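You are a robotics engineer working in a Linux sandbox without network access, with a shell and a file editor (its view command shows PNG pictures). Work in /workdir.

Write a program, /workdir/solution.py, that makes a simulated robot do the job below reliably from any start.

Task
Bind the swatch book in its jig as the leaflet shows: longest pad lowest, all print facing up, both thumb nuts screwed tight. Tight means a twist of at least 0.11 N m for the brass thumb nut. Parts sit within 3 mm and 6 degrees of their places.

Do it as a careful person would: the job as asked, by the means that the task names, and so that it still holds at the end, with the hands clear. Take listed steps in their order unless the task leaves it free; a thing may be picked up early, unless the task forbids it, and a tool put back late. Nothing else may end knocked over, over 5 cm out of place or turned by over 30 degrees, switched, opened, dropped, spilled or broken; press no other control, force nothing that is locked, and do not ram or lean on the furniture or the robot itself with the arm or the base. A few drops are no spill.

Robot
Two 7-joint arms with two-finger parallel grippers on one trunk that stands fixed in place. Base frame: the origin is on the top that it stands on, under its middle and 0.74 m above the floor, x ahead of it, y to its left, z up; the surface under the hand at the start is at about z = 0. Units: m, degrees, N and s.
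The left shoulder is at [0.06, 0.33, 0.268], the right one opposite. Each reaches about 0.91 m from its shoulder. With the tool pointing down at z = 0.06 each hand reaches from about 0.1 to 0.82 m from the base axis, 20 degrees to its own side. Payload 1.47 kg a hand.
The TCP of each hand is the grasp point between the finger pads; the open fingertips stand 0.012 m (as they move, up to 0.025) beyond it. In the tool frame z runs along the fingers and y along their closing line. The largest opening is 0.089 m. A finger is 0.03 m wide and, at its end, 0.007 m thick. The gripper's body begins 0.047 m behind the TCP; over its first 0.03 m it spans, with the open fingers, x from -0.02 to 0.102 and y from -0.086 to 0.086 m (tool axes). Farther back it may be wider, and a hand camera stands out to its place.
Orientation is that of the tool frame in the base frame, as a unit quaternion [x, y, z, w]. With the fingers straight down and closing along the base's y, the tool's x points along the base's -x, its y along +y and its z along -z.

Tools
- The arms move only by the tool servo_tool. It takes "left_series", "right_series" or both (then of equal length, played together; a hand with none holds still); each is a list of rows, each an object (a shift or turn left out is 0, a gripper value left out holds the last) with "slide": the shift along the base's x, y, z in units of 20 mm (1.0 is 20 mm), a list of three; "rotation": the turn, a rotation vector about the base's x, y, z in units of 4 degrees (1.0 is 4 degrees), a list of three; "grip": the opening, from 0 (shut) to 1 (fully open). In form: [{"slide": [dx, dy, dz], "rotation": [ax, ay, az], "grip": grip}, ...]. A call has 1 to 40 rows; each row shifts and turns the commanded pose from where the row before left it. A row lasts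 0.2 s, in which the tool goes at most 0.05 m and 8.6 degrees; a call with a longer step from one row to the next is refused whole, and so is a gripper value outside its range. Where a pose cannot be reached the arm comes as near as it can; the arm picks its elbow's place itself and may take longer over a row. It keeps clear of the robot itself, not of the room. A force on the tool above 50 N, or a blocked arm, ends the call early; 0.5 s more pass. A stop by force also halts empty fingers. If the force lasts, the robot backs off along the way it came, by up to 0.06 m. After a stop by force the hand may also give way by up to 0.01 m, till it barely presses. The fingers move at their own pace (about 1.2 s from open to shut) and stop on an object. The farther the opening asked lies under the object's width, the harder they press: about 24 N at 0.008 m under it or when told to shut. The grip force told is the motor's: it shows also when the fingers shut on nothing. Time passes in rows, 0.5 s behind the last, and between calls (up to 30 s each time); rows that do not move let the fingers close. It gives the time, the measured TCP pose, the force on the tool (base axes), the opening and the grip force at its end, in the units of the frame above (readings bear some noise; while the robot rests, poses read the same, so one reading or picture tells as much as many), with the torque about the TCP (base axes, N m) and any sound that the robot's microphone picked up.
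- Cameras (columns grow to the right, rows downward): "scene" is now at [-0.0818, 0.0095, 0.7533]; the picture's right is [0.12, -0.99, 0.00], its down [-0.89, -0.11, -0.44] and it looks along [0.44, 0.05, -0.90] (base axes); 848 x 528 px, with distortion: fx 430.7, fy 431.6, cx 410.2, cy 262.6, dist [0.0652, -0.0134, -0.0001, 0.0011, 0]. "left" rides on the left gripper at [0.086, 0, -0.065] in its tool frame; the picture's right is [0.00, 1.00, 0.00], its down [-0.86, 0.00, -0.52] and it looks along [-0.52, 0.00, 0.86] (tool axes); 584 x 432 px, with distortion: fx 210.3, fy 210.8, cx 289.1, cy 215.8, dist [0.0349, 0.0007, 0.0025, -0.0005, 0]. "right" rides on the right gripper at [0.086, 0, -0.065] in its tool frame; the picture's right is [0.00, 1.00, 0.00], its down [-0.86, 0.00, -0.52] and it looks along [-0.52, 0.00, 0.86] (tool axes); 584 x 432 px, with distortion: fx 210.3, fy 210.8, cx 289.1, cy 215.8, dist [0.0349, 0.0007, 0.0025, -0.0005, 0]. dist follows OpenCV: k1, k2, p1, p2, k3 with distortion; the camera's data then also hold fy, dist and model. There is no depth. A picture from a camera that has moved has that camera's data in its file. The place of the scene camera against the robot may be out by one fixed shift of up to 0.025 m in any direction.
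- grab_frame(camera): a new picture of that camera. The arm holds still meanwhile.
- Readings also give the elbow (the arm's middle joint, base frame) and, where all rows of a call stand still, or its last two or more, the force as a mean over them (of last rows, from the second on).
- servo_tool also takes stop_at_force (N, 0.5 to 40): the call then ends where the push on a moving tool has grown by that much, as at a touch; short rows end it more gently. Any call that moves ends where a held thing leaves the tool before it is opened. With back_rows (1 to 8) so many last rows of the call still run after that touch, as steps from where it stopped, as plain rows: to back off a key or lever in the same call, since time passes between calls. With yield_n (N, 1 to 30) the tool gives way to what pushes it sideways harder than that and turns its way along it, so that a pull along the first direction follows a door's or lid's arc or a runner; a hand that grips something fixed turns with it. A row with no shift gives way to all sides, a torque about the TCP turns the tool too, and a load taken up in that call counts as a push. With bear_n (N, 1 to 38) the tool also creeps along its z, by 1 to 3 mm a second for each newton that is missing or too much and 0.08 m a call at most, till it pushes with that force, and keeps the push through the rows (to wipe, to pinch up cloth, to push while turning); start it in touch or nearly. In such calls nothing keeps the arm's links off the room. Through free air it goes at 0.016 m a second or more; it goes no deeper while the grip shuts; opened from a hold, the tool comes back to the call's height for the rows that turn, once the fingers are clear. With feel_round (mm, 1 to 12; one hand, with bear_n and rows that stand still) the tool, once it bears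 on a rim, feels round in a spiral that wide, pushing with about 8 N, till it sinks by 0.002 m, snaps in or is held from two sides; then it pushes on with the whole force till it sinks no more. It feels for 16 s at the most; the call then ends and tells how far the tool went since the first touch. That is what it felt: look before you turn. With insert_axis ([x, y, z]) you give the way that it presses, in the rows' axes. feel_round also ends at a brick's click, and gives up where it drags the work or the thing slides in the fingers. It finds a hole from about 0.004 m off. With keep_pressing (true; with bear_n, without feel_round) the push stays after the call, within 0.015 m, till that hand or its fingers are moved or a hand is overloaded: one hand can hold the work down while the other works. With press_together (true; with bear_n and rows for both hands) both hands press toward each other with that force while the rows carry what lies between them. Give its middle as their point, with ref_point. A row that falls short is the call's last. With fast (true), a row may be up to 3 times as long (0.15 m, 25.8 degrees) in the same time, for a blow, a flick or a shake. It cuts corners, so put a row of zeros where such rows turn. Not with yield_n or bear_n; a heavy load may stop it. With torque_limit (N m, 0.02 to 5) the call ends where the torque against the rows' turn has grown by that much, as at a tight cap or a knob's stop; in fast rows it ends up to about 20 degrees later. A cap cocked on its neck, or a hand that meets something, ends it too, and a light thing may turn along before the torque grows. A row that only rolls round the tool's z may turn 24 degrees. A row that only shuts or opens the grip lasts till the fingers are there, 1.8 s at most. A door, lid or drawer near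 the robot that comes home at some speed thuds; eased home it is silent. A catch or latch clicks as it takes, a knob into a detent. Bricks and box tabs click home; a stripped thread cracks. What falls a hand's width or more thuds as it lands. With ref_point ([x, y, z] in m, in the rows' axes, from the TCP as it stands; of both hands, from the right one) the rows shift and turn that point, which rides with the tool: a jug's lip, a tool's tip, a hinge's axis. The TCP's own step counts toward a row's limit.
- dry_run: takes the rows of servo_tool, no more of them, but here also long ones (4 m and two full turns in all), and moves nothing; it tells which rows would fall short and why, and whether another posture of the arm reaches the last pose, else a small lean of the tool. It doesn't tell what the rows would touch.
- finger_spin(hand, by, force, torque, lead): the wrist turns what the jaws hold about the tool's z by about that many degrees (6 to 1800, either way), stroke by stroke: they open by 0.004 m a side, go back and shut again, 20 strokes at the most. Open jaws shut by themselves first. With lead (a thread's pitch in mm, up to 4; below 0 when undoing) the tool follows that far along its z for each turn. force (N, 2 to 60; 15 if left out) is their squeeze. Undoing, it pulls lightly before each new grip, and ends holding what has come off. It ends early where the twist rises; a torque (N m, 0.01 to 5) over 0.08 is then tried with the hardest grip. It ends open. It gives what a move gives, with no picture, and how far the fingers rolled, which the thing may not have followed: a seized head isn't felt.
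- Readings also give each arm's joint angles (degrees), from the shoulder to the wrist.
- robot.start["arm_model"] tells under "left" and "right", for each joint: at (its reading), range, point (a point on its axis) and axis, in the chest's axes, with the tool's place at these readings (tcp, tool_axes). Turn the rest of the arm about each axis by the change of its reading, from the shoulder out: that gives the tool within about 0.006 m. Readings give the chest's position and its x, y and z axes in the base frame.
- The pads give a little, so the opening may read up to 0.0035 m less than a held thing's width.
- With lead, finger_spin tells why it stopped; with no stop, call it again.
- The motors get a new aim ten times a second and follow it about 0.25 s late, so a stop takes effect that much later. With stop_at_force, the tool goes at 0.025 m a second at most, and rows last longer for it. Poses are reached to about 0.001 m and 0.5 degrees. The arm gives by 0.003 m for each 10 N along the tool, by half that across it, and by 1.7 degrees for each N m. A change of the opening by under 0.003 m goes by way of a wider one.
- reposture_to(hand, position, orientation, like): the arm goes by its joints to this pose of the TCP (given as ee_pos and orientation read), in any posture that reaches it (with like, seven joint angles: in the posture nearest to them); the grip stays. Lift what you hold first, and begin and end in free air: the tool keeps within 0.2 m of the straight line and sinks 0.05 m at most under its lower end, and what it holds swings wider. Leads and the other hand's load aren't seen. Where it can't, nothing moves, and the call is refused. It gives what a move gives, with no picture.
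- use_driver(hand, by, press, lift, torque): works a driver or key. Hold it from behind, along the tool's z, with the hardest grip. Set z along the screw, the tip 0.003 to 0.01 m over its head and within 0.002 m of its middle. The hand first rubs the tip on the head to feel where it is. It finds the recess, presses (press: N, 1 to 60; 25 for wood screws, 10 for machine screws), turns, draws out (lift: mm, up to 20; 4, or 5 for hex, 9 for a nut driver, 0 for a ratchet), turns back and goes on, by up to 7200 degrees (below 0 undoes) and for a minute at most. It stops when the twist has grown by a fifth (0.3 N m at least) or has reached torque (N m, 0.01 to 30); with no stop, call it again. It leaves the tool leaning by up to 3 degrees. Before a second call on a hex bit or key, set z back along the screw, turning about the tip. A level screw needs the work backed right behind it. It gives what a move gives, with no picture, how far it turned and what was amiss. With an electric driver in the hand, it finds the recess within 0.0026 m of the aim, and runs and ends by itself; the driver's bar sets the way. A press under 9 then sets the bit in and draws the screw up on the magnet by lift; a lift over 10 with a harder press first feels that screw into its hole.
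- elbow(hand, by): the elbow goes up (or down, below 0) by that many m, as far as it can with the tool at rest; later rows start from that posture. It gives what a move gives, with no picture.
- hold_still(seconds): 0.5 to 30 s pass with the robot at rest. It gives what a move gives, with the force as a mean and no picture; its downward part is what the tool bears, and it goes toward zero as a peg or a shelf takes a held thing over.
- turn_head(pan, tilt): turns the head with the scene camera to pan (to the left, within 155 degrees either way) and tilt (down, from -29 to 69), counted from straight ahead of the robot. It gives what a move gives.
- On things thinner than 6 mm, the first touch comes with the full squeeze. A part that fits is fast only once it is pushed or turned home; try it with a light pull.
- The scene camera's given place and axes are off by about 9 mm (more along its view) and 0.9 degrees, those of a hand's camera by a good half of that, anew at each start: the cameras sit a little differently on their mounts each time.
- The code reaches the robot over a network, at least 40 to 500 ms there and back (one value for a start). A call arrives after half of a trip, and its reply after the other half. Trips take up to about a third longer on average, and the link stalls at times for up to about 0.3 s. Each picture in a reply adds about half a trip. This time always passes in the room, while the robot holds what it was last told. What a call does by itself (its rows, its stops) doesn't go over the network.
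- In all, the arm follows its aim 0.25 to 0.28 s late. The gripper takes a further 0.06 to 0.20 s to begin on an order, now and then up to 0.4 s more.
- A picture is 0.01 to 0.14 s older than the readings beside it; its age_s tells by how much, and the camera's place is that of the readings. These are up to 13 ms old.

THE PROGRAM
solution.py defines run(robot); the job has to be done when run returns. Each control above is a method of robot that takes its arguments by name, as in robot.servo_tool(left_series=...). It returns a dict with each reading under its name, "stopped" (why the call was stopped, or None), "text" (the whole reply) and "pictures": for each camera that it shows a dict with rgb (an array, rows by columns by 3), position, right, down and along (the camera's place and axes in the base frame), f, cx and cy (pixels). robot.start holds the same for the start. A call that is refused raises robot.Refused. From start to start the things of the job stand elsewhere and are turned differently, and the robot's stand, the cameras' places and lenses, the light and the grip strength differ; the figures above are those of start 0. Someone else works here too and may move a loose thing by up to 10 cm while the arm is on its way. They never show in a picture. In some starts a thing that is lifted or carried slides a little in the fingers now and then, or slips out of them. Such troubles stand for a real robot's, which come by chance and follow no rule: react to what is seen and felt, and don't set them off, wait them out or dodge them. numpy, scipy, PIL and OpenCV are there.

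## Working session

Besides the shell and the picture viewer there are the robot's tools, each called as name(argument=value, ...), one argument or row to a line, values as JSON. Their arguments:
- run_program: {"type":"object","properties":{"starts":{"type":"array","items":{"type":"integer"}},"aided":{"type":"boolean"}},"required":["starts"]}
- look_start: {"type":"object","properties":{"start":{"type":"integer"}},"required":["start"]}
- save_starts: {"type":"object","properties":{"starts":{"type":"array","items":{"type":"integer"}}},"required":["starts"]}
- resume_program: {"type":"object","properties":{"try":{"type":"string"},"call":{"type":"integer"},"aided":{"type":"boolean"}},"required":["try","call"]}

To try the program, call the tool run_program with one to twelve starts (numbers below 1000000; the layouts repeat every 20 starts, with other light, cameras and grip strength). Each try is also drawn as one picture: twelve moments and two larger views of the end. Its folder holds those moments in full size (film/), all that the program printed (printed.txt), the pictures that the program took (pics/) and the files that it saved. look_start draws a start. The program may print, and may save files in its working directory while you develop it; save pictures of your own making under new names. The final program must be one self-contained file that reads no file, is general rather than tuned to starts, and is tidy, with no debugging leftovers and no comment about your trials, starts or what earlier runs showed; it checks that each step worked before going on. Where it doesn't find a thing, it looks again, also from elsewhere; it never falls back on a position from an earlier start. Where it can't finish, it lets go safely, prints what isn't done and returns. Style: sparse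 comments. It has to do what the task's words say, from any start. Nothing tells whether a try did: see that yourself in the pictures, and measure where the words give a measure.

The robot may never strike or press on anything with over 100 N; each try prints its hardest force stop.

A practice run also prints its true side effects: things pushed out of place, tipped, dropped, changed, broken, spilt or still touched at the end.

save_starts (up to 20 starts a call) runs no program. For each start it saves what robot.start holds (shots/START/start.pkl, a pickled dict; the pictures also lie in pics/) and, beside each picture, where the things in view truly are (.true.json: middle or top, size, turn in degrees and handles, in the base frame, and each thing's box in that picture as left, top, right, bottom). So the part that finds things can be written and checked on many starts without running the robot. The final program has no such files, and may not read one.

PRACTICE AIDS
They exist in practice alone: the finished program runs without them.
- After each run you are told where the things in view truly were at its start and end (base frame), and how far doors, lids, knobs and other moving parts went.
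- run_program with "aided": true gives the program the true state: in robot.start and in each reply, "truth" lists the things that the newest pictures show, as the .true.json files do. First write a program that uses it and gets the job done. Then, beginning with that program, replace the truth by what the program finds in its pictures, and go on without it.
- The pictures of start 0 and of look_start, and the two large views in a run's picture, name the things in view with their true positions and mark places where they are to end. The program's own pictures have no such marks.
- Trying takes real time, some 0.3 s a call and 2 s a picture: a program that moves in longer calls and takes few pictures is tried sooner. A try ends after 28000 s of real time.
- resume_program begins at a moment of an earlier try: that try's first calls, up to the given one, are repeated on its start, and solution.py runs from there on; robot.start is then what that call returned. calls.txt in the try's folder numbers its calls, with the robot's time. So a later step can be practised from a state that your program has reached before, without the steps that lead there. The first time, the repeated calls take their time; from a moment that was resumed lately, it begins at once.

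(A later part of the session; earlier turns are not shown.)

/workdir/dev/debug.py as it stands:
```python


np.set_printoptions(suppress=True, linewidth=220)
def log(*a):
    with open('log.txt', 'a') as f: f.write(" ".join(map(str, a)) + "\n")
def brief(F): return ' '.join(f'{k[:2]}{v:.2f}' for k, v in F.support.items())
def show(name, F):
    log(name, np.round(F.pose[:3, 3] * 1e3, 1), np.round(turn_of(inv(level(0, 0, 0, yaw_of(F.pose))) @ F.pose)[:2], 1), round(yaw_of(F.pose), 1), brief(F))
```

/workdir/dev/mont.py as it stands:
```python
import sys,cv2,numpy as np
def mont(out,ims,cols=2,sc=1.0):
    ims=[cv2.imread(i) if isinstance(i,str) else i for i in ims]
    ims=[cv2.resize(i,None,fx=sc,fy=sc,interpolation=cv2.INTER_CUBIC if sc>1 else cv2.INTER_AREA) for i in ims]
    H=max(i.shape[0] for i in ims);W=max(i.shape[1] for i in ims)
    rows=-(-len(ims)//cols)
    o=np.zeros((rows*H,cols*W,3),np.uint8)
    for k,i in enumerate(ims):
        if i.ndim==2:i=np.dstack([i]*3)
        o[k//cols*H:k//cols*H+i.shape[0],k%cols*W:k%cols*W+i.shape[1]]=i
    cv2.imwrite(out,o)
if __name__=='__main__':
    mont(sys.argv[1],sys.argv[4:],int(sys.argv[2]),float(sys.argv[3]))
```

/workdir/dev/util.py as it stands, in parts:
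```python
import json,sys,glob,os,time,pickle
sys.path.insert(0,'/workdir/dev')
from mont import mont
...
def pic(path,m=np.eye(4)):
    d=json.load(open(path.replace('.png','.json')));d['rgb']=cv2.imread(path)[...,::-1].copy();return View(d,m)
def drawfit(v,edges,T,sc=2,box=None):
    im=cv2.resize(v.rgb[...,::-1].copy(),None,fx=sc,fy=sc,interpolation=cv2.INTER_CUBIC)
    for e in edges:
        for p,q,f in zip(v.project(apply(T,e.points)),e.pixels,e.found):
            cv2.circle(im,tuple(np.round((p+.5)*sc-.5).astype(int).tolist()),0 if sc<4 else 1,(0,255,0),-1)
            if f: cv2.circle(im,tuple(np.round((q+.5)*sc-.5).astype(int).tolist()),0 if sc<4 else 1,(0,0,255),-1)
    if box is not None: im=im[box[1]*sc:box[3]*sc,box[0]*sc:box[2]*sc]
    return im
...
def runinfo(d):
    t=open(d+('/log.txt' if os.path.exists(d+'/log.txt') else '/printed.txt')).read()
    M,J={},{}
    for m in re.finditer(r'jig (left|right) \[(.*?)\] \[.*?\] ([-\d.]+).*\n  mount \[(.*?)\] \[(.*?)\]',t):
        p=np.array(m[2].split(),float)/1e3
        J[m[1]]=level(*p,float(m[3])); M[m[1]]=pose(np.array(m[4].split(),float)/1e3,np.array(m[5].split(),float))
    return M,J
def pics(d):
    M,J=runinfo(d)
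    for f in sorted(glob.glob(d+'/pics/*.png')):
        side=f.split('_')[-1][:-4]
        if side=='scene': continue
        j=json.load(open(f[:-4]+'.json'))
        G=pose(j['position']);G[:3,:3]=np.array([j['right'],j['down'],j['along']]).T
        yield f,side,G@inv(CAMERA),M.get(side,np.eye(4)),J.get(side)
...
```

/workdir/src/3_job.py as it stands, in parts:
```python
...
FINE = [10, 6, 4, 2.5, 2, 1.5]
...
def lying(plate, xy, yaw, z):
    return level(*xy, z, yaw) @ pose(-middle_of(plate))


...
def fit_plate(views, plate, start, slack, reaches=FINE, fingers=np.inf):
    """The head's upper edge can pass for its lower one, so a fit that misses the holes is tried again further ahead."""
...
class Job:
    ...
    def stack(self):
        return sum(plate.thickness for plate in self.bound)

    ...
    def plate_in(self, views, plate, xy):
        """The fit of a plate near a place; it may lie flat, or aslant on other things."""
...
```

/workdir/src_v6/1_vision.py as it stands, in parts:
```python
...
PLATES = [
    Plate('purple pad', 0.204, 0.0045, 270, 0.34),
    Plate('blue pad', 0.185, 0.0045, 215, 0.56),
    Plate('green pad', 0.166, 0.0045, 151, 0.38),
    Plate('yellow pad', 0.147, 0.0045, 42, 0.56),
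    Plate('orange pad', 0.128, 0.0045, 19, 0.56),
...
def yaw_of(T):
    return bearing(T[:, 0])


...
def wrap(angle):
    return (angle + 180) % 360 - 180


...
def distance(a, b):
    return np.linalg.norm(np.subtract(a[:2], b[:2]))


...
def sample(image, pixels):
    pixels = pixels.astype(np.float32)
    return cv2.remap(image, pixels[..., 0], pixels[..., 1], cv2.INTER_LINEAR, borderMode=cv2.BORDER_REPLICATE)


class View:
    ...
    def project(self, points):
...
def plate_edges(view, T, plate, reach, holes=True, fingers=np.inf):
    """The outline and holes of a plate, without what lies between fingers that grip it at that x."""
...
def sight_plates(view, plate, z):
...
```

run_program(
  starts=[56,57,58,59,60,61,62,63,64,65,66,67],
)

```text
start 56: the program ran to its end; ended at 935 s after 398 calls; force stops 0; side effects: none; picture: runs/057_start56/film.png
truly, at the start (base frame, m): purple card pad middle [0.361, -0.387, 0.014], turned -86.0 degrees; blue card pad middle [0.396, 0.219, 0.014], turned -78.0 degrees; green card pad middle [0.22, 0.181, 0.014], turned -78.0 degrees; yellow card pad middle [0.451, -0.381, 0.014], turned -86.0 degrees; orange card pad middle [0.308, 0.2, 0.014], turned -78.0 degrees; pink card pad middle [0.272, -0.394, 0.014], turned -86.0 degrees; front cover middle [0.442, -0.075, 0.014], turned -118.0 degrees; brass thumb nut middle [0.124, -0.008, 0.007], turned -81.0 degrees; brass thumb nut middle [0.409, -0.2, 0.007], turned 115.0 degrees; card rest middle [0.361, -0.387, 0.006], turned -86.0 degrees; leaflet middle [0.63, -0.209, 0.133], turned -85.0 degrees; card rest middle [0.308, 0.2, 0.006], turned -78.0 degrees; back cover middle [0.31, -0.08, 0.028], turned -90.0 degrees; cover rest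 middle [0.442, -0.075, 0.006], turned -118.0 degrees; binding post carton middle [0.68, -0.51, 0.025], turned -95.0 degrees
truly, at the end (base frame, m): purple card pad middle [0.311, -0.076, 0.013], turned -90.0 degrees; blue card pad middle [0.311, -0.067, 0.018], turned -90.0 degrees; green card pad middle [0.311, -0.057, 0.022], turned -90.0 degrees; yellow card pad middle [0.311, -0.048, 0.027], turned -90.0 degrees; orange card pad middle [0.31, -0.039, 0.031], turned -90.0 degrees; pink card pad middle [0.31, -0.029, 0.036], turned -90.0 degrees; front cover middle [0.31, -0.019, 0.039], turned -90.0 degrees; brass thumb nut middle [0.291, 0.009, 0.047], turned 136.0 degrees; brass thumb nut middle [0.329, 0.009, 0.047], turned 93.0 degrees; card rest middle [0.361, -0.387, 0.006], turned -86.0 degrees
Setback: the purple pad slipped out of the fingers
Setback: the purple pad slipped out of the fingers
Setback: the thumb nut slipped out of the fingers
Setback: the thumb nut slipped out of the fingers
The swatch book is bound and both thumb nuts are tight.

start 57: the program ran to its end; ended at 1087 s after 425 calls; force stops 0; side effects: none; picture: runs/057_start57/film.png
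truly, at the start (base frame, m): purple card pad middle [0.285, -0.298, 0.014], turned -97.0 degrees; blue card pad middle [0.478, 0.273, 0.014], turned -110.0 degrees; green card pad middle [0.309, 0.336, 0.014], turned -110.0 degrees; yellow card pad middle [0.374, -0.309, 0.014], turned -97.0 degrees; orange card pad middle [0.394, 0.304, 0.014], turned -110.0 degrees; pink card pad middle [0.195, -0.287, 0.014], turned -97.0 degrees; front cover middle [0.466, 0.012, 0.014], turned -75.0 degrees; brass thumb nut middle [0.164, 0.162, 0.007], turned 98.0 degrees; brass thumb nut middle [0.476, 0.126, 0.007], turned 139.0 degrees; leaflet middle [0.65, -0.013, 0.133], turned -90.0 degrees; cover rest middle [0.466, 0.012, 0.006], turned -75.0 degrees; card rest middle [0.394, 0.304, 0.006], turned -110.0 degrees; back cover middle [0.31, 0.02, 0.028], turned -90.0 degrees; card rest middle [0.285, -0.298, 0.006], turned -97.0 degrees
truly, at the end (base frame, m): purple card pad middle [0.31, 0.023, 0.013], turned -90.0 degrees; blue card pad middle [0.309, 0.032, 0.018], turned -91.0 degrees; green card pad middle [0.309, 0.042, 0.022], turned -91.0 degrees; yellow card pad middle [0.309, 0.051, 0.027], turned -91.0 degrees; orange card pad middle [0.309, 0.061, 0.031], turned -91.0 degrees; pink card pad middle [0.309, 0.07, 0.036], turned -91.0 degrees; front cover middle [0.31, 0.08, 0.039], turned -91.0 degrees; brass thumb nut middle [0.291, 0.109, 0.047], turned -5.0 degrees; brass thumb nut middle [0.329, 0.109, 0.047], turned 146.0 degrees
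Setback: the purple pad slipped out of the fingers
Setback: the orange pad slipped out of the fingers
Setback: the thumb nut slipped out of the fingers
Setback: the thumb nut slipped out of the fingers
The swatch book is bound and both thumb nuts are tight.

start 58: the program ran to its end; ended at 936 s after 416 calls; force stops 0; side effects: none; picture: runs/057_start58/film.png
truly, at the start (base frame, m): purple card pad middle [0.254, -0.351, 0.014], turned -88.0 degrees; blue card pad middle [0.369, 0.304, 0.014], turned -86.0 degrees; green card pad middle [0.189, 0.29, 0.014], turned -86.0 degrees; yellow card pad middle [0.344, -0.348, 0.014], turned -88.0 degrees; orange card pad middle [0.279, 0.297, 0.014], turned -86.0 degrees; pink card pad middle [0.164, -0.355, 0.014], turned -88.0 degrees; front cover middle [0.437, -0.044, 0.014], turned -58.0 degrees; brass thumb nut middle [0.189, -0.051, 0.007], turned 110.0 degrees; brass thumb nut middle [0.55, 0.178, 0.007], turned 166.0 degrees; cover rest middle [0.437, -0.044, 0.006], turned -58.0 degrees; back cover middle [0.31, -0.03, 0.028], turned -90.0 degrees; card rest middle [0.279, 0.297, 0.006], turned -86.0 degrees; leaflet middle [0.647, -0.12, 0.133], turned -93.0 degrees; card rest middle [0.254, -0.351, 0.006], turned -88.0 degrees; cover board carton middle [0.7, 0.41, 0.045], turned -88.0 degrees
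truly, at the end (base frame, m): purple card pad middle [0.31, -0.026, 0.013], turned -90.0 degrees; blue card pad middle [0.31, -0.017, 0.018], turned -90.0 degrees; green card pad middle [0.31, -0.008, 0.022], turned -90.0 degrees; yellow card pad middle [0.31, 0.002, 0.027], turned -90.0 degrees; orange card pad middle [0.31, 0.011, 0.031], turned -90.0 degrees; pink card pad middle [0.31, 0.021, 0.036], turned -90.0 degrees; front cover middle [0.31, 0.031, 0.039], turned -90.0 degrees; brass thumb nut middle [0.29, 0.059, 0.047], turned -179.0 degrees; brass thumb nut middle [0.328, 0.059, 0.047], turned 36.0 degrees; card rest middle [0.326, -0.465, 0.006], turned -79.0 degrees
Setback: the blue pad slipped out of the fingers
Setback: the green pad slipped out of the fingers
The swatch book is bound and both thumb nuts are tight.

start 59: the program ran to its end; ended at 795 s after 317 calls; force stops 0; side effects: none; picture: runs/057_start59/film.png
truly, at the start (base frame, m): purple card pad middle [0.319, -0.344, 0.014], turned -57.0 degrees; blue card pad middle [0.445, 0.267, 0.014], turned -108.0 degrees; green card pad middle [0.274, 0.323, 0.014], turned -108.0 degrees; yellow card pad middle [0.395, -0.295, 0.014], turned -57.0 degrees; orange card pad middle [0.359, 0.295, 0.014], turned -108.0 degrees; pink card pad middle [0.244, -0.393, 0.014], turned -57.0 degrees; front cover middle [0.457, -0.12, 0.014], turned -108.0 degrees; brass thumb nut middle [0.619, 0.231, 0.007], turned -20.0 degrees; brass thumb nut middle [0.404, 0.001, 0.007], turned 170.0 degrees; leaflet middle [0.615, -0.13, 0.133], turned -90.0 degrees; cover rest middle [0.457, -0.12, 0.006], turned -108.0 degrees; back cover middle [0.31, -0.03, 0.028],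 turned -90.0 degrees; card rest middle [0.359, 0.295, 0.006], turned -108.0 degrees; card rest middle [0.319, -0.344, 0.006], turned -57.0 degrees
truly, at the end (base frame, m): purple card pad middle [0.312, -0.026, 0.013], turned -90.0 degrees; blue card pad middle [0.311, -0.017, 0.018], turned -90.0 degrees; green card pad middle [0.311, -0.008, 0.022], turned -89.0 degrees; yellow card pad middle [0.311, 0.002, 0.027], turned -89.0 degrees; orange card pad middle [0.311, 0.012, 0.031], turned -89.0 degrees; pink card pad middle [0.311, 0.021, 0.036], turned -89.0 degrees; front cover middle [0.311, 0.031, 0.039], turned -89.0 degrees; brass thumb nut middle [0.291, 0.059, 0.047], turned -161.0 degrees; brass thumb nut middle [0.329, 0.059, 0.047], turned 31.0 degrees; card rest middle [0.319, -0.344, 0.006], turned -57.0 degrees
The swatch book is bound and both thumb nuts are tight.

start 60: the program ran to its end; ended at 1522 s after 882 calls; force stops 1, the hardest at 54 N; side effects: none; picture: runs/057_start60/film.png
truly, at the start (base frame, m): purple card pad middle [0.244, -0.213, 0.014], turned -71.0 degrees; blue card pad middle [0.421, 0.391, 0.014], turned -99.0 degrees; green card pad middle [0.244, 0.421, 0.014], turned -99.0 degrees; yellow card pad middle [0.329, -0.184, 0.014], turned -71.0 degrees; orange card pad middle [0.332, 0.406, 0.014], turned -99.0 degrees; pink card pad middle [0.159, -0.243, 0.014], turned -71.0 degrees; front cover middle [0.428, 0.129, 0.014], turned -90.0 degrees; brass thumb nut middle [0.304, 0.303, 0.007], turned -125.0 degrees; brass thumb nut middle [0.464, -0.026, 0.007], turned -40.0 degrees; card rest middle [0.332, 0.406, 0.006], turned -99.0 degrees; leaflet middle [0.663, 0.054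, 0.133], turned -87.0 degrees; cover rest middle [0.428, 0.129, 0.006], turned -90.0 degrees; cover board carton middle [0.7, 0.51, 0.045], turned -88.0 degrees; back cover middle [0.31, 0.07, 0.028], turned -90.0 degrees
truly, at the end (base frame, m): purple card pad middle [0.349, 0.075, 0.016], turned -113.0 degrees; blue card pad middle [0.353, 0.083, 0.021], turned -113.0 degrees; green card pad middle [0.356, 0.092, 0.025], turned -113.0 degrees; yellow card pad middle [0.36, 0.101, 0.03], turned -113.0 degrees; orange card pad middle [0.363, 0.11, 0.034], turned -113.0 degrees; pink card pad middle [0.367, 0.118, 0.039], turned -113.0 degrees; front cover middle [0.371, 0.127, 0.043], turned -113.0 degrees; brass thumb nut middle [0.399, 0.147, 0.052], turned -127.0 degrees; brass thumb nut middle [0.364, 0.162, 0.055], turned -111.0 degrees; card rest middle [0.332, 0.406, 0.006], turned -99.0 degrees
Setback: the blue pad slipped out of the fingers
Setback: the thumb nut did not go onto its post
Setback: the hand met something at the thumb nut
Setback: the hand met something at the thumb nut
Setback: the thumb nut was not found
Stopped: the thumb nut was not found. Not done: tightening 2 of the 2 thumb nuts.

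start 61: the program ran to its end; ended at 919 s after 368 calls; force stops 0; side effects: none; picture: runs/057_start61/film.png
truly, at the start (base frame, m): purple card pad middle [0.295, -0.314, 0.014], turned -100.0 degrees; blue card pad middle [0.37, 0.271, 0.014], turned -99.0 degrees; green card pad middle [0.192, 0.298, 0.014], turned -99.0 degrees; yellow card pad middle [0.384, -0.329, 0.014], turned -100.0 degrees; orange card pad middle [0.281, 0.285, 0.014], turned -99.0 degrees; pink card pad middle [0.206, -0.299, 0.014], turned -100.0 degrees; front cover middle [0.404, -0.02, 0.014], turned -116.0 degrees; brass thumb nut middle [0.192, 0.039, 0.007], turned 143.0 degrees; brass thumb nut middle [0.36, 0.439, 0.007], turned 137.0 degrees; leaflet middle [0.6, -0.038, 0.133], turned -88.0 degrees; cover rest middle [0.404, -0.02, 0.006], turned -116.0 degrees; cover board carton middle [0.65, 0.46, 0.045], turned -88.0 degrees; card rest middle [0.281, 0.285, 0.006], turned -99.0 degrees; back cover middle [0.26, 0.02, 0.028], turned -90.0 degrees
truly, at the end (base frame, m): purple card pad middle [0.26, 0.024, 0.013], turned -90.0 degrees; blue card pad middle [0.26, 0.032, 0.018], turned -90.0 degrees; green card pad middle [0.26, 0.042, 0.022], turned -90.0 degrees; yellow card pad middle [0.26, 0.052, 0.027], turned -90.0 degrees; orange card pad middle [0.26, 0.062, 0.031], turned -90.0 degrees; pink card pad middle [0.26, 0.071, 0.036], turned -90.0 degrees; front cover middle [0.26, 0.081, 0.039], turned -90.0 degrees; brass thumb nut middle [0.242, 0.109, 0.047], turned -170.0 degrees; brass thumb nut middle [0.28, 0.109, 0.047], turned 139.0 degrees
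Setback: the front cover is not seated on the stack
The swatch book is bound and both thumb nuts are tight.

start 62: the program ran to its end; ended at 827 s after 348 calls; force stops 0; side effects: none; picture: runs/057_start62/film.png
truly, at the start (base frame, m): purple card pad middle [0.355, -0.358, 0.014], turned -119.0 degrees; blue card pad middle [0.453, 0.113, 0.014], turned -118.0 degrees; green card pad middle [0.295, 0.199, 0.014], turned -118.0 degrees; yellow card pad middle [0.433, -0.401, 0.014], turned -119.0 degrees; orange card pad middle [0.374, 0.156, 0.014], turned -118.0 degrees; pink card pad middle [0.276, -0.314, 0.014], turned -119.0 degrees; front cover middle [0.46, -0.109, 0.014], turned -60.0 degrees; brass thumb nut middle [0.186, 0.012, 0.007], turned -76.0 degrees; brass thumb nut middle [0.152, -0.099, 0.007], turned 150.0 degrees; card rest middle [0.374, 0.156, 0.006], turned -118.0 degrees; cover rest middle [0.46, -0.109, 0.006], turned -60.0 degrees; back cover middle [0.31, -0.08, 0.028], turned -90.0 degrees; card rest middle [0.355, -0.358, 0.006], turned -119.0 degrees; leaflet middle [0.662, -0.171, 0.133], turned -89.0 degrees; cover board carton middle [0.7, 0.36, 0.045], turned -88.0 degrees
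truly, at the end (base frame, m): purple card pad middle [0.31, -0.077, 0.013], turned -90.0 degrees; blue card pad middle [0.31, -0.066, 0.018], turned -90.0 degrees; green card pad middle [0.31, -0.057, 0.022], turned -90.0 degrees; yellow card pad middle [0.31, -0.048, 0.027], turned -90.0 degrees; orange card pad middle [0.31, -0.038, 0.031], turned -90.0 degrees; pink card pad middle [0.311, -0.029, 0.036], turned -90.0 degrees; front cover middle [0.31, -0.019, 0.039], turned -90.0 degrees; brass thumb nut middle [0.292, 0.01, 0.047], turned -93.0 degrees; brass thumb nut middle [0.33, 0.009, 0.047], turned -92.0 degrees; card rest middle [0.355, -0.357, 0.006], turned -119.0 degrees
Setback: the thumb nut has moved
The swatch book is bound and both thumb nuts are tight.

start 63: the program ran to its end; ended at 801 s after 345 calls; force stops 0; side effects: none; picture: runs/057_start63/film.png
truly, at the start (base frame, m): purple card pad middle [0.245, -0.181, 0.014], turned -89.0 degrees; blue card pad middle [0.376, 0.302, 0.014], turned -93.0 degrees; green card pad middle [0.196, 0.31, 0.014], turned -93.0 degrees; yellow card pad middle [0.335, -0.18, 0.014], turned -89.0 degrees; orange card pad middle [0.286, 0.306, 0.014], turned -93.0 degrees; pink card pad middle [0.155, -0.181, 0.014], turned -89.0 degrees; front cover middle [0.467, -0.009, 0.014], turned -64.0 degrees; brass thumb nut middle [0.438, 0.091, 0.007], turned -78.0 degrees; brass thumb nut middle [0.502, 0.128, 0.007], turned -31.0 degrees; cover rest middle [0.467, -0.009, 0.006], turned -64.0 degrees; back cover middle [0.31, 0.07, 0.028], turned -90.0 degrees; card rest middle [0.286, 0.306, 0.006], turned -93.0 degrees; card rest middle [0.245, -0.181, 0.006], turned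 -89.0 degrees; leaflet middle [0.668, 0.147, 0.133], turned -90.0 degrees
truly, at the end (base frame, m): purple card pad middle [0.31, 0.073, 0.013], turned -90.0 degrees; blue card pad middle [0.31, 0.083, 0.018], turned -90.0 degrees; green card pad middle [0.31, 0.092, 0.022], turned -90.0 degrees; yellow card pad middle [0.31, 0.102, 0.027], turned -90.0 degrees; orange card pad middle [0.31, 0.111, 0.031], turned -90.0 degrees; pink card pad middle [0.31, 0.121, 0.036], turned -90.0 degrees; front cover middle [0.31, 0.13, 0.039], turned -90.0 degrees; brass thumb nut middle [0.291, 0.159, 0.047], turned 104.0 degrees; brass thumb nut middle [0.329, 0.159, 0.047], turned -176.0 degrees
Setback: the orange pad slipped out of the fingers
The swatch book is bound and both thumb nuts are tight.

start 64: the program ran to its end; ended at 889 s after 399 calls; force stops 0; side effects: none; picture: runs/057_start64/film.png
truly, at the start (base frame, m): purple card pad middle [0.419, -0.298, 0.014], turned -77.0 degrees; blue card pad middle [0.365, 0.282, 0.014], turned -118.0 degrees; green card pad middle [0.206, 0.367, 0.014], turned -118.0 degrees; yellow card pad middle [0.507, -0.278, 0.014], turned -77.0 degrees; orange card pad middle [0.285, 0.325, 0.014], turned -118.0 degrees; pink card pad middle [0.332, -0.318, 0.014], turned -77.0 degrees; front cover middle [0.439, -0.03, 0.014], turned -111.0 degrees; brass thumb nut middle [0.512, -0.005, 0.007], turned 134.0 degrees; brass thumb nut middle [0.5, 0.123, 0.007], turned -41.0 degrees; cover rest middle [0.439, -0.03, 0.006], turned -111.0 degrees; leaflet middle [0.655, 0.034, 0.133], turned -90.0 degrees; card rest middle [0.419, -0.298, 0.006], turned -77.0 degrees; back cover middle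 [0.31, 0.02, 0.028], turned -90.0 degrees; card rest middle [0.285, 0.325, 0.006], turned -118.0 degrees; cover board carton middle [0.7, 0.46, 0.045], turned -88.0 degrees; binding post carton middle [0.68, -0.41, 0.025], turned -95.0 degrees
truly, at the end (base frame, m): purple card pad middle [0.311, 0.024, 0.013], turned -90.0 degrees; blue card pad middle [0.311, 0.033, 0.018], turned -90.0 degrees; green card pad middle [0.311, 0.043, 0.022], turned -90.0 degrees; yellow card pad middle [0.311, 0.051, 0.027], turned -90.0 degrees; orange card pad middle [0.31, 0.061, 0.031], turned -90.0 degrees; pink card pad middle [0.31, 0.071, 0.036], turned -90.0 degrees; front cover middle [0.31, 0.08, 0.039], turned -90.0 degrees; brass thumb nut middle [0.329, 0.109, 0.047], turned -8.0 degrees; brass thumb nut middle [0.291, 0.109, 0.047], turned -160.0 degrees
Setback: the yellow pad slipped out of the fingers
Setback: the yellow pad slipped out of the fingers
Setback: the thumb nut slipped out of the fingers
The swatch book is bound and both thumb nuts are tight.

start 65: the program ran to its end; ended at 769 s after 329 calls; force stops 0; side effects: none; picture: runs/057_start65/film.png
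truly, at the start (base frame, m): purple card pad middle [0.451, -0.236, 0.014], turned -94.0 degrees; blue card pad middle [0.374, 0.371, 0.014], turned -78.0 degrees; green card pad middle [0.198, 0.334, 0.014], turned -78.0 degrees; yellow card pad middle [0.541, -0.242, 0.014], turned -94.0 degrees; orange card pad middle [0.286, 0.352, 0.014], turned -78.0 degrees; pink card pad middle [0.361, -0.23, 0.014], turned -94.0 degrees; front cover middle [0.468, 0.022, 0.014], turned -97.0 degrees; brass thumb nut middle [0.328, -0.13, 0.007], turned 130.0 degrees; brass thumb nut middle [0.38, -0.042, 0.007], turned 151.0 degrees; card rest middle [0.286, 0.352, 0.006], turned -78.0 degrees; leaflet middle [0.645, 0.106, 0.133], turned -96.0 degrees; cover rest middle [0.468, 0.022, 0.006], turned -97.0 degrees; back cover middle [0.31, 0.07, 0.028], turned -90.0 degrees; card rest middle [0.451, -0.236, 0.006], turned -94.0 degrees; cover board carton middle [0.7, 0.51, 0.045], turned -88.0 degrees
truly, at the end (base frame, m): purple card pad middle [0.311, 0.073, 0.013], turned -90.0 degrees; blue card pad middle [0.311, 0.083, 0.018], turned -90.0 degrees; green card pad middle [0.311, 0.093, 0.022], turned -90.0 degrees; yellow card pad middle [0.311, 0.102, 0.027], turned -90.0 degrees; orange card pad middle [0.311, 0.112, 0.031], turned -90.0 degrees; pink card pad middle [0.311, 0.121, 0.036], turned -90.0 degrees; front cover middle [0.311, 0.13, 0.039], turned -90.0 degrees; brass thumb nut middle [0.329, 0.159, 0.047], turned -163.0 degrees; brass thumb nut middle [0.291, 0.159, 0.047], turned 32.0 degrees; card rest middle [0.286, 0.352, 0.006], turned -78.0 degrees
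The swatch book is bound and both thumb nuts are tight.

start 66: the program ran to its end; ended at 822 s after 329 calls; force stops 0; side effects: none; picture: runs/057_start66/film.png
truly, at the start (base frame, m): purple card pad middle [0.315, -0.461, 0.014], turned -77.0 degrees; blue card pad middle [0.333, 0.181, 0.014], turned -76.0 degrees; green card pad middle [0.159, 0.136, 0.014], turned -76.0 degrees; yellow card pad middle [0.403, -0.441, 0.014], turned -77.0 degrees; orange card pad middle [0.246, 0.159, 0.014], turned -76.0 degrees; pink card pad middle [0.227, -0.481, 0.014], turned -77.0 degrees; front cover middle [0.421, -0.138, 0.014], turned -103.0 degrees; brass thumb nut middle [0.233, -0.038, 0.007], turned 166.0 degrees; brass thumb nut middle [0.181, -0.217, 0.007], turned -143.0 degrees; card rest middle [0.315, -0.461, 0.006], turned -77.0 degrees; binding post carton middle [0.68, -0.56, 0.025], turned -95.0 degrees; cover rest middle [0.421, -0.138, 0.006], turned -103.0 degrees; leaflet middle [0.633, -0.231, 0.133], turned -98.0 degrees; back cover middle [0.31, -0.13, 0.028], turned -90.0 degrees; card rest middle [0.246, 0.159, 0.006], turned -76.0 degrees
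truly, at the end (base frame, m): purple card pad middle [0.311, -0.128, 0.013], turned -90.0 degrees; blue card pad middle [0.311, -0.118, 0.018], turned -90.0 degrees; green card pad middle [0.311, -0.109, 0.022], turned -89.0 degrees; yellow card pad middle [0.311, -0.099, 0.027], turned -89.0 degrees; orange card pad middle [0.311, -0.09, 0.031], turned -89.0 degrees; pink card pad middle [0.311, -0.08, 0.036], turned -89.0 degrees; front cover middle [0.311, -0.07, 0.039], turned -89.0 degrees; brass thumb nut middle [0.291, -0.042, 0.047], turned -123.0 degrees; brass thumb nut middle [0.329, -0.041, 0.047], turned -171.0 degrees; card rest middle [0.315, -0.461, 0.006], turned -77.0 degrees
The swatch book is bound and both thumb nuts are tight.

start 67: the program ran to its end; ended at 977 s after 444 calls; force stops 0; side effects: none; picture: runs/057_start67/film.png
truly, at the start (base frame, m): purple card pad middle [0.273, -0.289, 0.014], turned -107.0 degrees; blue card pad middle [0.402, 0.21, 0.014], turned -113.0 degrees; green card pad middle [0.237, 0.282, 0.014], turned -113.0 degrees; yellow card pad middle [0.36, -0.315, 0.014], turned -107.0 degrees; orange card pad middle [0.319, 0.246, 0.014], turned -113.0 degrees; pink card pad middle [0.187, -0.264, 0.014], turned -107.0 degrees; front cover middle [0.423, -0.081, 0.014], turned -78.0 degrees; brass thumb nut middle [0.484, 0.38, 0.007], turned 174.0 degrees; brass thumb nut middle [0.224, 0.052, 0.007], turned 54.0 degrees; card rest middle [0.319, 0.246, 0.006], turned -113.0 degrees; leaflet middle [0.608, -0.034, 0.133], turned -90.0 degrees; cover rest middle [0.423, -0.081, 0.006], turned -78.0 degrees; back cover middle [0.31, -0.03, 0.028], turned -90.0 degrees;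 card rest middle [0.273, -0.289, 0.006], turned -107.0 degrees; cover board carton middle [0.7, 0.41, 0.045], turned -88.0 degrees
truly, at the end (base frame, m): purple card pad middle [0.311, -0.027, 0.013], turned -90.0 degrees; blue card pad middle [0.311, -0.017, 0.018], turned -90.0 degrees; green card pad middle [0.311, -0.008, 0.022], turned -90.0 degrees; yellow card pad middle [0.311, 0.002, 0.027], turned -90.0 degrees; orange card pad middle [0.311, 0.011, 0.031], turned -90.0 degrees; pink card pad middle [0.311, 0.021, 0.036], turned -90.0 degrees; front cover middle [0.311, 0.03, 0.039], turned -90.0 degrees; brass thumb nut middle [0.33, 0.059, 0.047], turned 72.0 degrees; brass thumb nut middle [0.292, 0.059, 0.047], turned 119.0 degrees
Setback: the purple pad slipped out of the fingers
Setback: the blue pad slipped out of the fingers
Setback: the green pad slipped out of the fingers
Setback: the thumb nut has moved
Setback: the thumb nut slipped out of the fingers
The swatch book is bound and both thumb nuts are tight.
```

```bash
cd /workdir; n=$(grep -n "pressed to" runs/057_start60/log.txt | tail -1 | cut -d: -f1); tail -n +$n runs/057_start60/log.txt | grep -v -E "^ +flat" | sed -E 's/ +/ /g' | cut -c1-190 | head -75
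```

```text
 pressed to left 0.1 [-0.6 0.1 0.4]
 posts [0.09 0.08] po1.00
 seat [-0.7 -0.5 -0.6] [-0. 0.2 -0.7] he1.00 ho0.42 si1.00 ta1.00
 print 0.334
thumb nut lap 0 0.54 [0.305 0.308] 0
 nut? [304. 304. 10.] [304.8 303.9 8.6] -73 0 nu0.82
 hole [1.43, 1.76]
 nut grasp left 60 0 -0.0 [ 0. 0. -1.]
 nut [304.8 303.7 6.5] [0. 0.] 0.0 nu0.97
 nut [304.7 303.3 6.5] [0. 0.] 0.0 nu0.92
 nut [304.9 303.6 6.5] [0. 0.] 0.0 nu0.75
 offset left [0.33 0.14 1.41 0.76 0.52]
 post [0.33 0.04] po1.00
 nut depth [ 0.03 -0.8 -2.84] [-1.6 -0.5 0.4]
 nut depth [ 0.03 -0.8 -2.84] [-1.6 -0.5 0.4]
 spin {'torque': 0.14, 'lead': 0.8} 731.0 [0.3302 0.1603 0.0715] 0.0258
 spin {'torque': 0.14, 'lead': 0.8} 900.0 [0.3294 0.1596 0.0684] 0.0258
 left 609.7 [0.3292 0.16 0.0698] [-0.3 -0.1 1.1] ['stopped: the twist at the wrist rose to the torque asked for']
 spin {'torque': 0.14, 'lead': 0.8} 569.0 [0.3292 0.16 0.0698] 0.0264
thumb nut lap 0 0.54 [0.305 0.308] 0
thumb nut lap 0 0.48 [ 0.466 -0.024] 0
 nut? [464. -25. 10.] [463.8 -25.9 6.2] 93 5 nu0.94
 hole [1.34, 1.63]
 nut grasp right 120 0 0.0 [ 0. 0. -1.]
 nut [463.9 -25.5 6.5] [ 0. -0.] 0.0 nu0.97
 nut [464.2 -25.6 6.5] [-0. 0.] 0.0 nu0.97
 nut [464. -25.4 6.5] [-0. -0.] 0.0 nu0.83
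 offset right [ 0.33 -0.07 0.39 0.49 0.73]
 post [0.14 0.69] po1.00
 nut depth [ 0.69 0.08 -0.48] [-0.8 -0.5 5.1]
SETBACK the thumb nut did not go onto its post
 right 673.6 [0.3603 0.0925 0.0914] [ 3.6 -2.7 0.2] ['stopped in row 5 (right hand): the held thing left the tool; the commanded pose is now the measured one']
 SHORT right [ 0.464 -0.025 0.029] [-0.0056 0.0022 -0.0007] [28.2, 24.6, 9.3, 121.0, -5.9, 35.0, -78.5]
 nut gap [-0.01 0.12 6.07] nu0.30
thumb nut lap 0 1 [ 0.464 -0.026] 0
thumb nut lap 0 0.54 [0.305 0.308] 0
thumb nut lap 0 0.3 [0.638 0.055] 0
thumb nut lap 0 0.22 [ 0.649 -0.108] 0
thumb nut lap 1 0.88 [0.39 0.151] 0
thumb nut lap 1 0.56 [0.342 0.043] 0
thumb nut lap 1 0.54 [0.347 0.163] 0
 nut? [343. 21. 18.] [341.3 21. 19.6] -103 26 nu0.51
thumb nut lap 1 0.29 [0.638 0.056] 0
thumb nut lap 2 0.4 [0.382 0.178] 0
thumb nut lap 2 0.37 [0.389 0.087] 0
 nut? [339. 166. 58.] [340.2 165.2 56. ] -47 4 nu0.60
 hole [1.76, 0.99]
 nut grasp left 30 0 -11.0 [ 0. 0.1 -1. ]
 set down [0.42 0.033 0.033] -90 0 0.25
 left 829.2 [0.3725 0.1543 0.1019] [ 0.2 2.1 -1.8] ['stopped in row 9 (left hand): the force on the tool passed its limit at 54 N (the readings are from after the ']
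 put [-47.5 120.9 68.9] [33.4, -7.9, -3.0, 148.3, -3.9, 41.5, 31.3]
thumb nut lap 0 1 [0.42 0.045] 0
thumb nut lap 0 0.4 [0.382 0.178] 0
 nut? [352. 31. 27.] [353.8 33.9 28.9] -113 33 nu0.59
 hole [1.07, 1.21]
 nut grasp left 180 0 7.0 [ 0.2 -0.5 -0.8]
 left 866.7 [0.3618 0.0335 0.0646] [-0.6 0. 1. ] ['stopped in row 2 (left hand): the force on the tool changed by as much as was asked; the commanded pose now li']
SETBACK the hand met something at the thumb nut
 nut gap [-0.03 -0.11 6.6 ] nu0.33
thumb nut lap 0 1 [0.354 0.034] 0
thumb nut lap 0 0.4 [0.382 0.178] 0
 nut? [351. 42. 36.] [349.4 39.8 32.7] -10 78 nu0.46
 nut? [350. 24. 22.] [350.4 22.5 21. ] 153 85 nu0.47
thumb nut lap 0 0.37 [0.389 0.087] 0
thumb nut lap 0 0.3 [0.638 0.056] 0
thumb nut lap 1 0.82 [0.393 0.137] 0
thumb nut lap 1 0.4 [0.351 0.153] 0
thumb nut lap 1 0.39 [0.39 0.195] 0
 nut? [353. 25. 25.] [352. 23.9 21.6] 156 89 nu0.48
thumb nut lap 1 0.36 [0.343 0.052] 0
thumb nut lap 2 0.84 [0.413 0.109] 0
thumb nut lap 2 0.66 [0.371 0.126] 0
thumb nut lap 2 0.35 [0.448 0.157] 0
 nut? [354. 28. 28.] [354.3 33.3 28.5] -119 26 nu0.56
 hole [1.09, 1.17]
```

```bash
cd /workdir; grep -E "(purple|yellow|pink) pad lap|SETB|slide|push" runs/057_start58/log.txt | cut -c1-100; grep -E "pressed|seat \[|SETB" runs/057_start61/log.txt | tail -24 | sed -E 's/ +/ /g' | cut -c1-100
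```

```text
purple pad lap 0 0.81 [ 0.248 -0.346] 92
SETBACK the blue pad slipped out of the fingers
  slide orange pad [0.278 0.296 0.017] [0.087 0.007]
  slide green pad [0.188 0.289 0.016] [0.089 0.007]
  slide green pad [0.259 0.293 0.017] [0.02  0.002]
SETBACK the green pad slipped out of the fingers
yellow pad lap 0 0.81 [ 0.336 -0.342] 93
pink pad lap 0 0.74 [ 0.166 -0.325] 89
  slide pink pad [ 0.152 -0.362  0.005] [ 0.095 -0.153]
pink pad lap 0 1 [ 0.248 -0.515] 92
 seat [0.3 0.5 0.1] [-0. 0.1 -0.3] he1.00 ho0.85 si0.98
 seat [-0.4 -0.2 0.3] [-0.1 0.1 -0.1] he1.00 ho0.78 si1.00
 seat [-0.4 -0.1 0.5] [-0.2 0.1 0.1] he0.94 ho0.70 si1.00
 seat [-0. 0.5 0.4] [ 0.3 0.2 -0. ] he1.00 ho0.90 si1.00
 seat [-0.3 0. 1. ] [ 0.3 0.6 -0.1] he1.00 ho0.93 si1.00
 seat [-0.2 -0.3 0.7] [-0.2 0.6 -0.4] he1.00 ho0.65 si1.00
 seat [ 0.4 -1.6 7.1] [-0. -4.5 -0.2] he0.94 ho0.47 si0.72 ta1.00
SETBACK the front cover is not seated on the stack
 seat [-2.7 -0.4 2.5] [-0.5 -3.2 0.2] he0.94 ho0.45 si0.92 ta0.94
 pressed to left 2.2 [ 0.7 -0.5 0.1]
 pressed to left 1.7 [ 1.2 0.9 10. ]
 pressed to left 1.6 [ 2. -0.6 12.9]
 pressed to left -0.4 [-0.8 1.5 3.6]
 seat [ 0.3 -0.1 1.1] [-0.2 -0.6 -0.6] he1.00 ho0.60 si0.77 ta1.00
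```

```bash
cd /workdir; n=$(grep -n "pink pad lap" runs/057_start58/log.txt | head -1 | cut -d: -f1); tail -n +$n runs/057_start58/log.txt | sed -E 's/ +/ /g' | cut -c1-170 | head -32; python3 - <<'E'
import sys; sys.path.insert(0,'dev')
from util import *
d='runs/057_start58'
o=[]
for f,side,T,m,J in pics(d):
    if side=='right' and T[1,3]<-0.25 and T[2,3]<0.2: o.append(f); print(os.path.basename(f),np.round(T[:3,3],3))
mont('v/a.png',o[-9:],3,0.8)
E
```

```text
pink pad lap 0 0.74 [ 0.166 -0.325] 89
 hover1 [ 152.8 -322.6 4.6] [ 3.4 -1.2] 90.7 he1.00 ho0.70 si0.97
 flat [ 152. -323.1 4.5] [ 0. -0.] 91.8 he1.00 ho0.65 si1.00
 print 0.241
 dry right [ 0.153 -0.362 0.02 ] 92 right hand would fall short: row 4, 5, 6 (row 4: joint 2, 4 at its end (1 is at the shoulder); short by 0.044 m and 3.0 degrees; no cl
 dry right [ 0.154 -0.374 0.02 ] 92 right hand would fall short: row 4, 5, 6 (row 4: joint 2, 4 at its end (1 is at the shoulder); short by 0.038 m and 2.0 degrees; no cl
 dry right [ 0.153 -0.35 0.02 ] 92 right hand would fall short: row 5, 6, 7 (row 5: the arm would meet the robot's body; short by 0.058 m and 4.0 degrees; no clear postur
 free False [] 0.098
 cost 0.54
 slide pink pad [ 0.152 -0.362 0.005] [ 0.095 -0.153]
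 dry right [ 0.247 -0.515 0.029] 92 right hand would fall short: row 1, 2, 3, 4 (row 1: joint 2, 4 at its end (1 is at the shoulder); short by 0.038 m and 0.0 degrees; an
 dry right [ 0.257 -0.514 0.027] 92 right hand would fall short: row 3 (row 3: the arm would meet the robot's body; short by 0.015 m and 0.0 degrees; another posture of t
 right 369.2 [ 0.1667 -0.3609 0.0393] [-0.1 0.3 1.1] ['stopped in row 13 (right hand): the force on the tool changed by as much as was asked; the commanded pose now ']
 dragged 35 [ 0.099 -0.152 0.014] [-0.1 2.5 3.9]
pink pad lap 0 1 [ 0.248 -0.515] 92
 hover1 [ 231.4 -446.1 16.5] [ 1.4 -0.1] 100.9 he0.94 ho1.00 si1.00
 flat [ 231.4 -446.1 16.5] [0. 0.] 100.9 he0.94 ho1.00 si1.00
 print 0.149
 flat [ 231.3 -446. 16.5] [0. 0.] 100.8 he0.33 ho1.00 si1.00
 low [ 231.3 -446. 16.5] [0. 0.] 100.8 he0.33 ho1.00 si1.00
 grip [ 0.4 0.7 -0.6] 0.0579 [0. 0.5 1.1]
 held [ -0.4 -0.2 -17.9] [-0.1 0. 0. ] off [ 0.8 -2.3 70.1] he1.00 ho1.00 si0.90 0.0579
 held [ 0. -0.1 -18.5] [ 0.2 -0.8 -0.2] off [-1.3 0.3 52.2] he1.00 ho1.00 si0.93 0.0579
 down to 24.2 1.7 [-0.1 -0.6 -0.6]
 lowered [ 0.3 0.1 28.7] he0.61 ho0.82 si1.00
 release at 1.6 [-0.1 -0.6 -0.6]
 posts [-0.34 0.06] po0.97
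 hover1 [310.4 59.8 38.9] [8.1 0.1] 89.9 he0.72 ho0.70 si1.00
 seat [ 1.7 -0.6 0.9] [8.1 0. 0.1] he0.72 ho0.70 si1.00
 print 0.169
front cover lap 0 0.47 [0.307 0.002] 90
 hover1 [420.9 -20.1 16.2] [ 0.1 -0.3] 122.1 he0.33 ho0.95 si0.98 ta1.00
052_right.png [ 0.29 -0.36  0.13]
056_right.png [ 0.25 -0.35  0.07]
222_right.png [ 0.34 -0.34  0.13]
225_right.png [ 0.34 -0.35  0.07]
278_right.png [ 0.29 -0.32  0.13]
280_right.png [ 0.2 -0.5  0.1]
296_right.png [ 0.25 -0.51  0.13]
299_right.png [ 0.24 -0.48  0.07]
400_right.png [ 0.5  -0.28  0.13]
404_right.png [ 0.5  -0.25  0.09]
```

View /workdir/v/a.png

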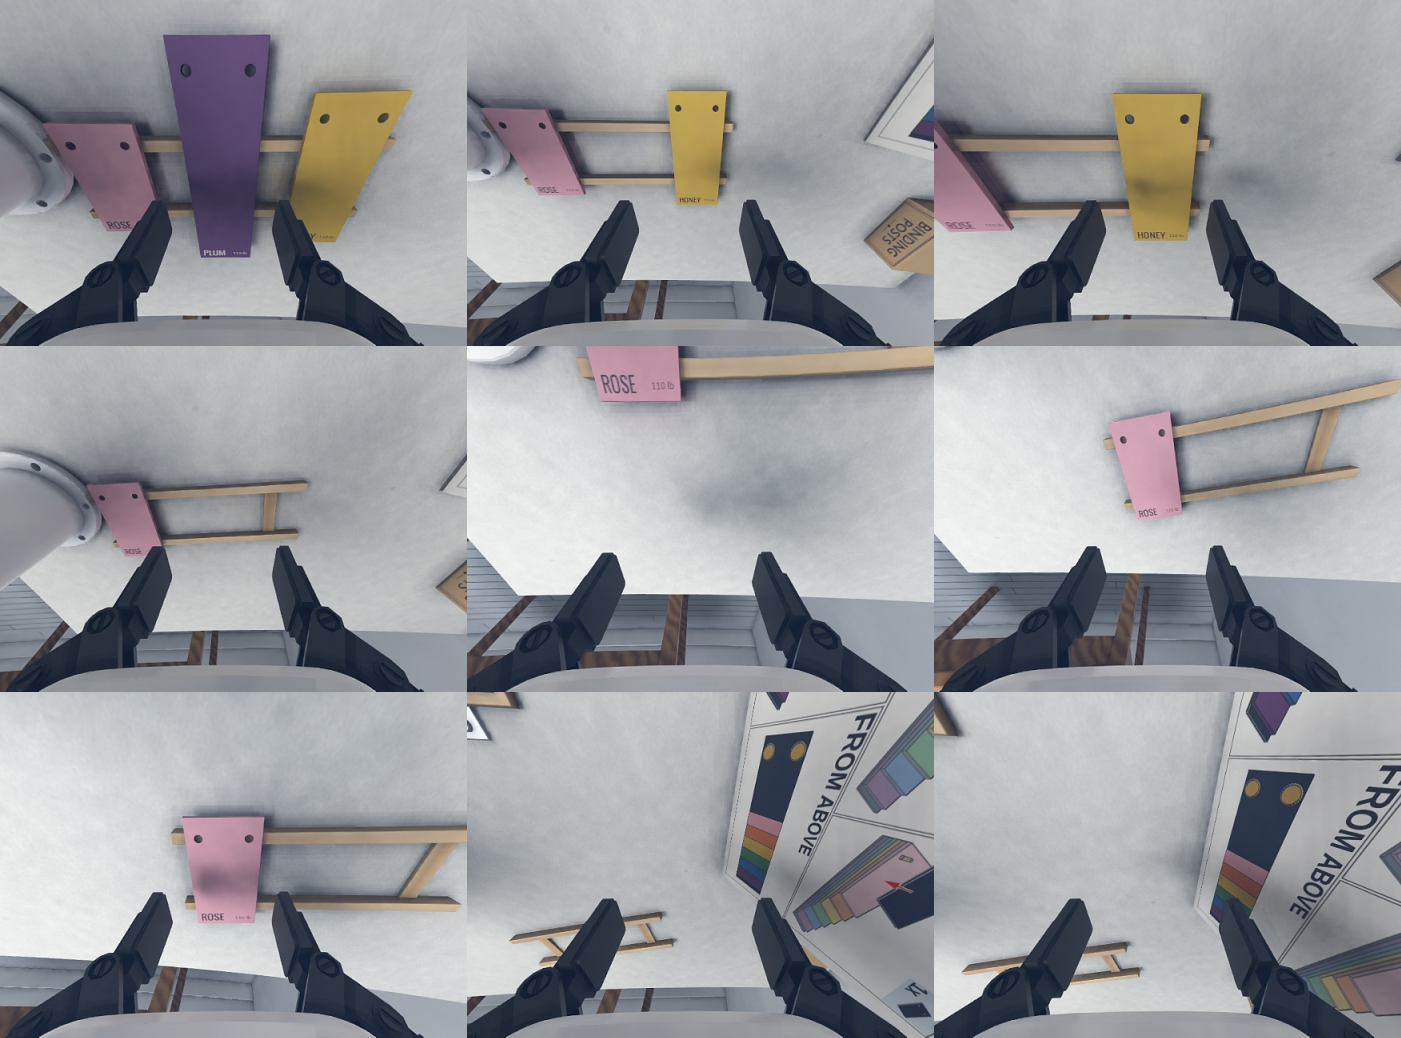

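```bash
cd /workdir; cat > dev/rests.py <<'E'
# rests.py runs... : for each run with a slide, the rests in the first and the last hand picture of that place, seen from above
import sys; sys.path.insert(0,'/workdir/dev')
from util import *
out=[]
for d in sys.argv[1:]:
    t=open(d+'/log.txt').read()
    sl=[(m[1],np.array(m[2].split(),float),np.array(m[3].split(),float)) for m in re.finditer(r'  slide (\w+) pad \[(.*?)\] \[(.*?)\]',t)]
    for sgn in (1,-1):
        s=[x for x in sl if x[1][1]*sgn>0 and x[1][2]>0.012]
        if not s: continue
        c=s[0][1][:2]+[0.05,0]
        P=[(f,m,T) for f,side,T,m,J in pics(d) if distance(T[:,3],c)<0.17 and 0.06<T[2,3]<0.14 and side==('left' if sgn>0 else 'right') and abs(wrap(yaw_of(T)-90))<45]
        if len(P)<2: continue
        X,Y=np.meshgrid(np.arange(-0.2,0.2,0.001)+c[0],np.arange(0.11,-0.11,-0.001)+c[1])
        ims=[]
        for f,m,T in (P[0],P[-1]):
            v=pic(f,m); ims.append(sample(v.rgb,v.project(np.stack([X,Y,0*X+0.012],-1)))[...,::-1])
        im=(ims[0]//2+ims[1]//2).copy()
        cv2.putText(im,d[-7:]+' '+' '.join(f'{x[0]}{np.linalg.norm(x[2])*1e3:.0f}' for x in s),(3,14),0,0.45,(0,0,0),1)
        out.append(im)
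mont('v/a.png',out,4,1.0)
E
python3 dev/rests.py runs/057_start{56,57,58,61,63,64,65,66,67} runs/042_start{38,41,43} runs/041_start29
python3 - <<'E'
import sys; sys.path.insert(0,'/workdir/dev')
from util import *
d='runs/057_start58'; M,J=runinfo(d)
v=pic(d+'/pics/278_right.png',M['right']); plate=PLATES[5]
job=Job.__new__(Job); job.jigs={'r':J['right']}; job.bound=PLATES[:5]; job.fastened=set()
s=sight_plates(v,plate,0.0165)[0]; print(s[:3])
f=job.plate_in([v],plate,s.xy); show('res',f)
for turn in (0,180):
    f=fit_plate([v],plate,lying(plate,s.xy,s.yaw+turn,0.0165),[0.003,0.003,1e-4,0.1,0.1,2],[14]+FINE); show('rest',f)
T=f0=job.plate_in([v],plate,s.xy).pose
T2=fit_plate([v],plate,lying(plate,(0.164,-0.355),92,0.0165),[0.003,0.003,1e-4,0.1,0.1,2],FINE[1:]); show('true',T2)
mont('v/b.png',[drawfit(v,plate_edges(v,X,plate,2),X,4,(80,150,230,290)) for X in (T,T2.pose)],2)
E
```

```text
(np.float64(0.7175900356122621), array([ 0.16, -0.36]), 92.6895260810852)
  hover1 [ 152.9 -322.6    4.6] [ 3.5 -1.2] 90.6 he1.00 ho0.75 si0.95
   flat [ 152.  -323.1    4.5] [ 0. -0.] 91.8 he1.00 ho0.65 si1.00
res [ 152.  -323.1    4.5] [ 0. -0.] 91.8 he1.00 ho0.65 si1.00
rest [ 161.8 -317.7   16.5] [-0.  0.] 91.2 he0.94 ho0.97 si0.68
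rest [ 163.4 -396.1   16.5] [ 0. -0.] -88.0 he0.56 ho0.35 si0.92
  hover1 [ 152.9 -322.6    4.6] [ 3.5 -1.2] 90.6 he1.00 ho0.75 si0.95
   flat [ 152.  -323.1    4.5] [ 0. -0.] 91.8 he1.00 ho0.65 si1.00
true [ 161.8 -317.7   16.5] [-0.  0.] 91.2 he1.00 ho0.97 si0.68
```

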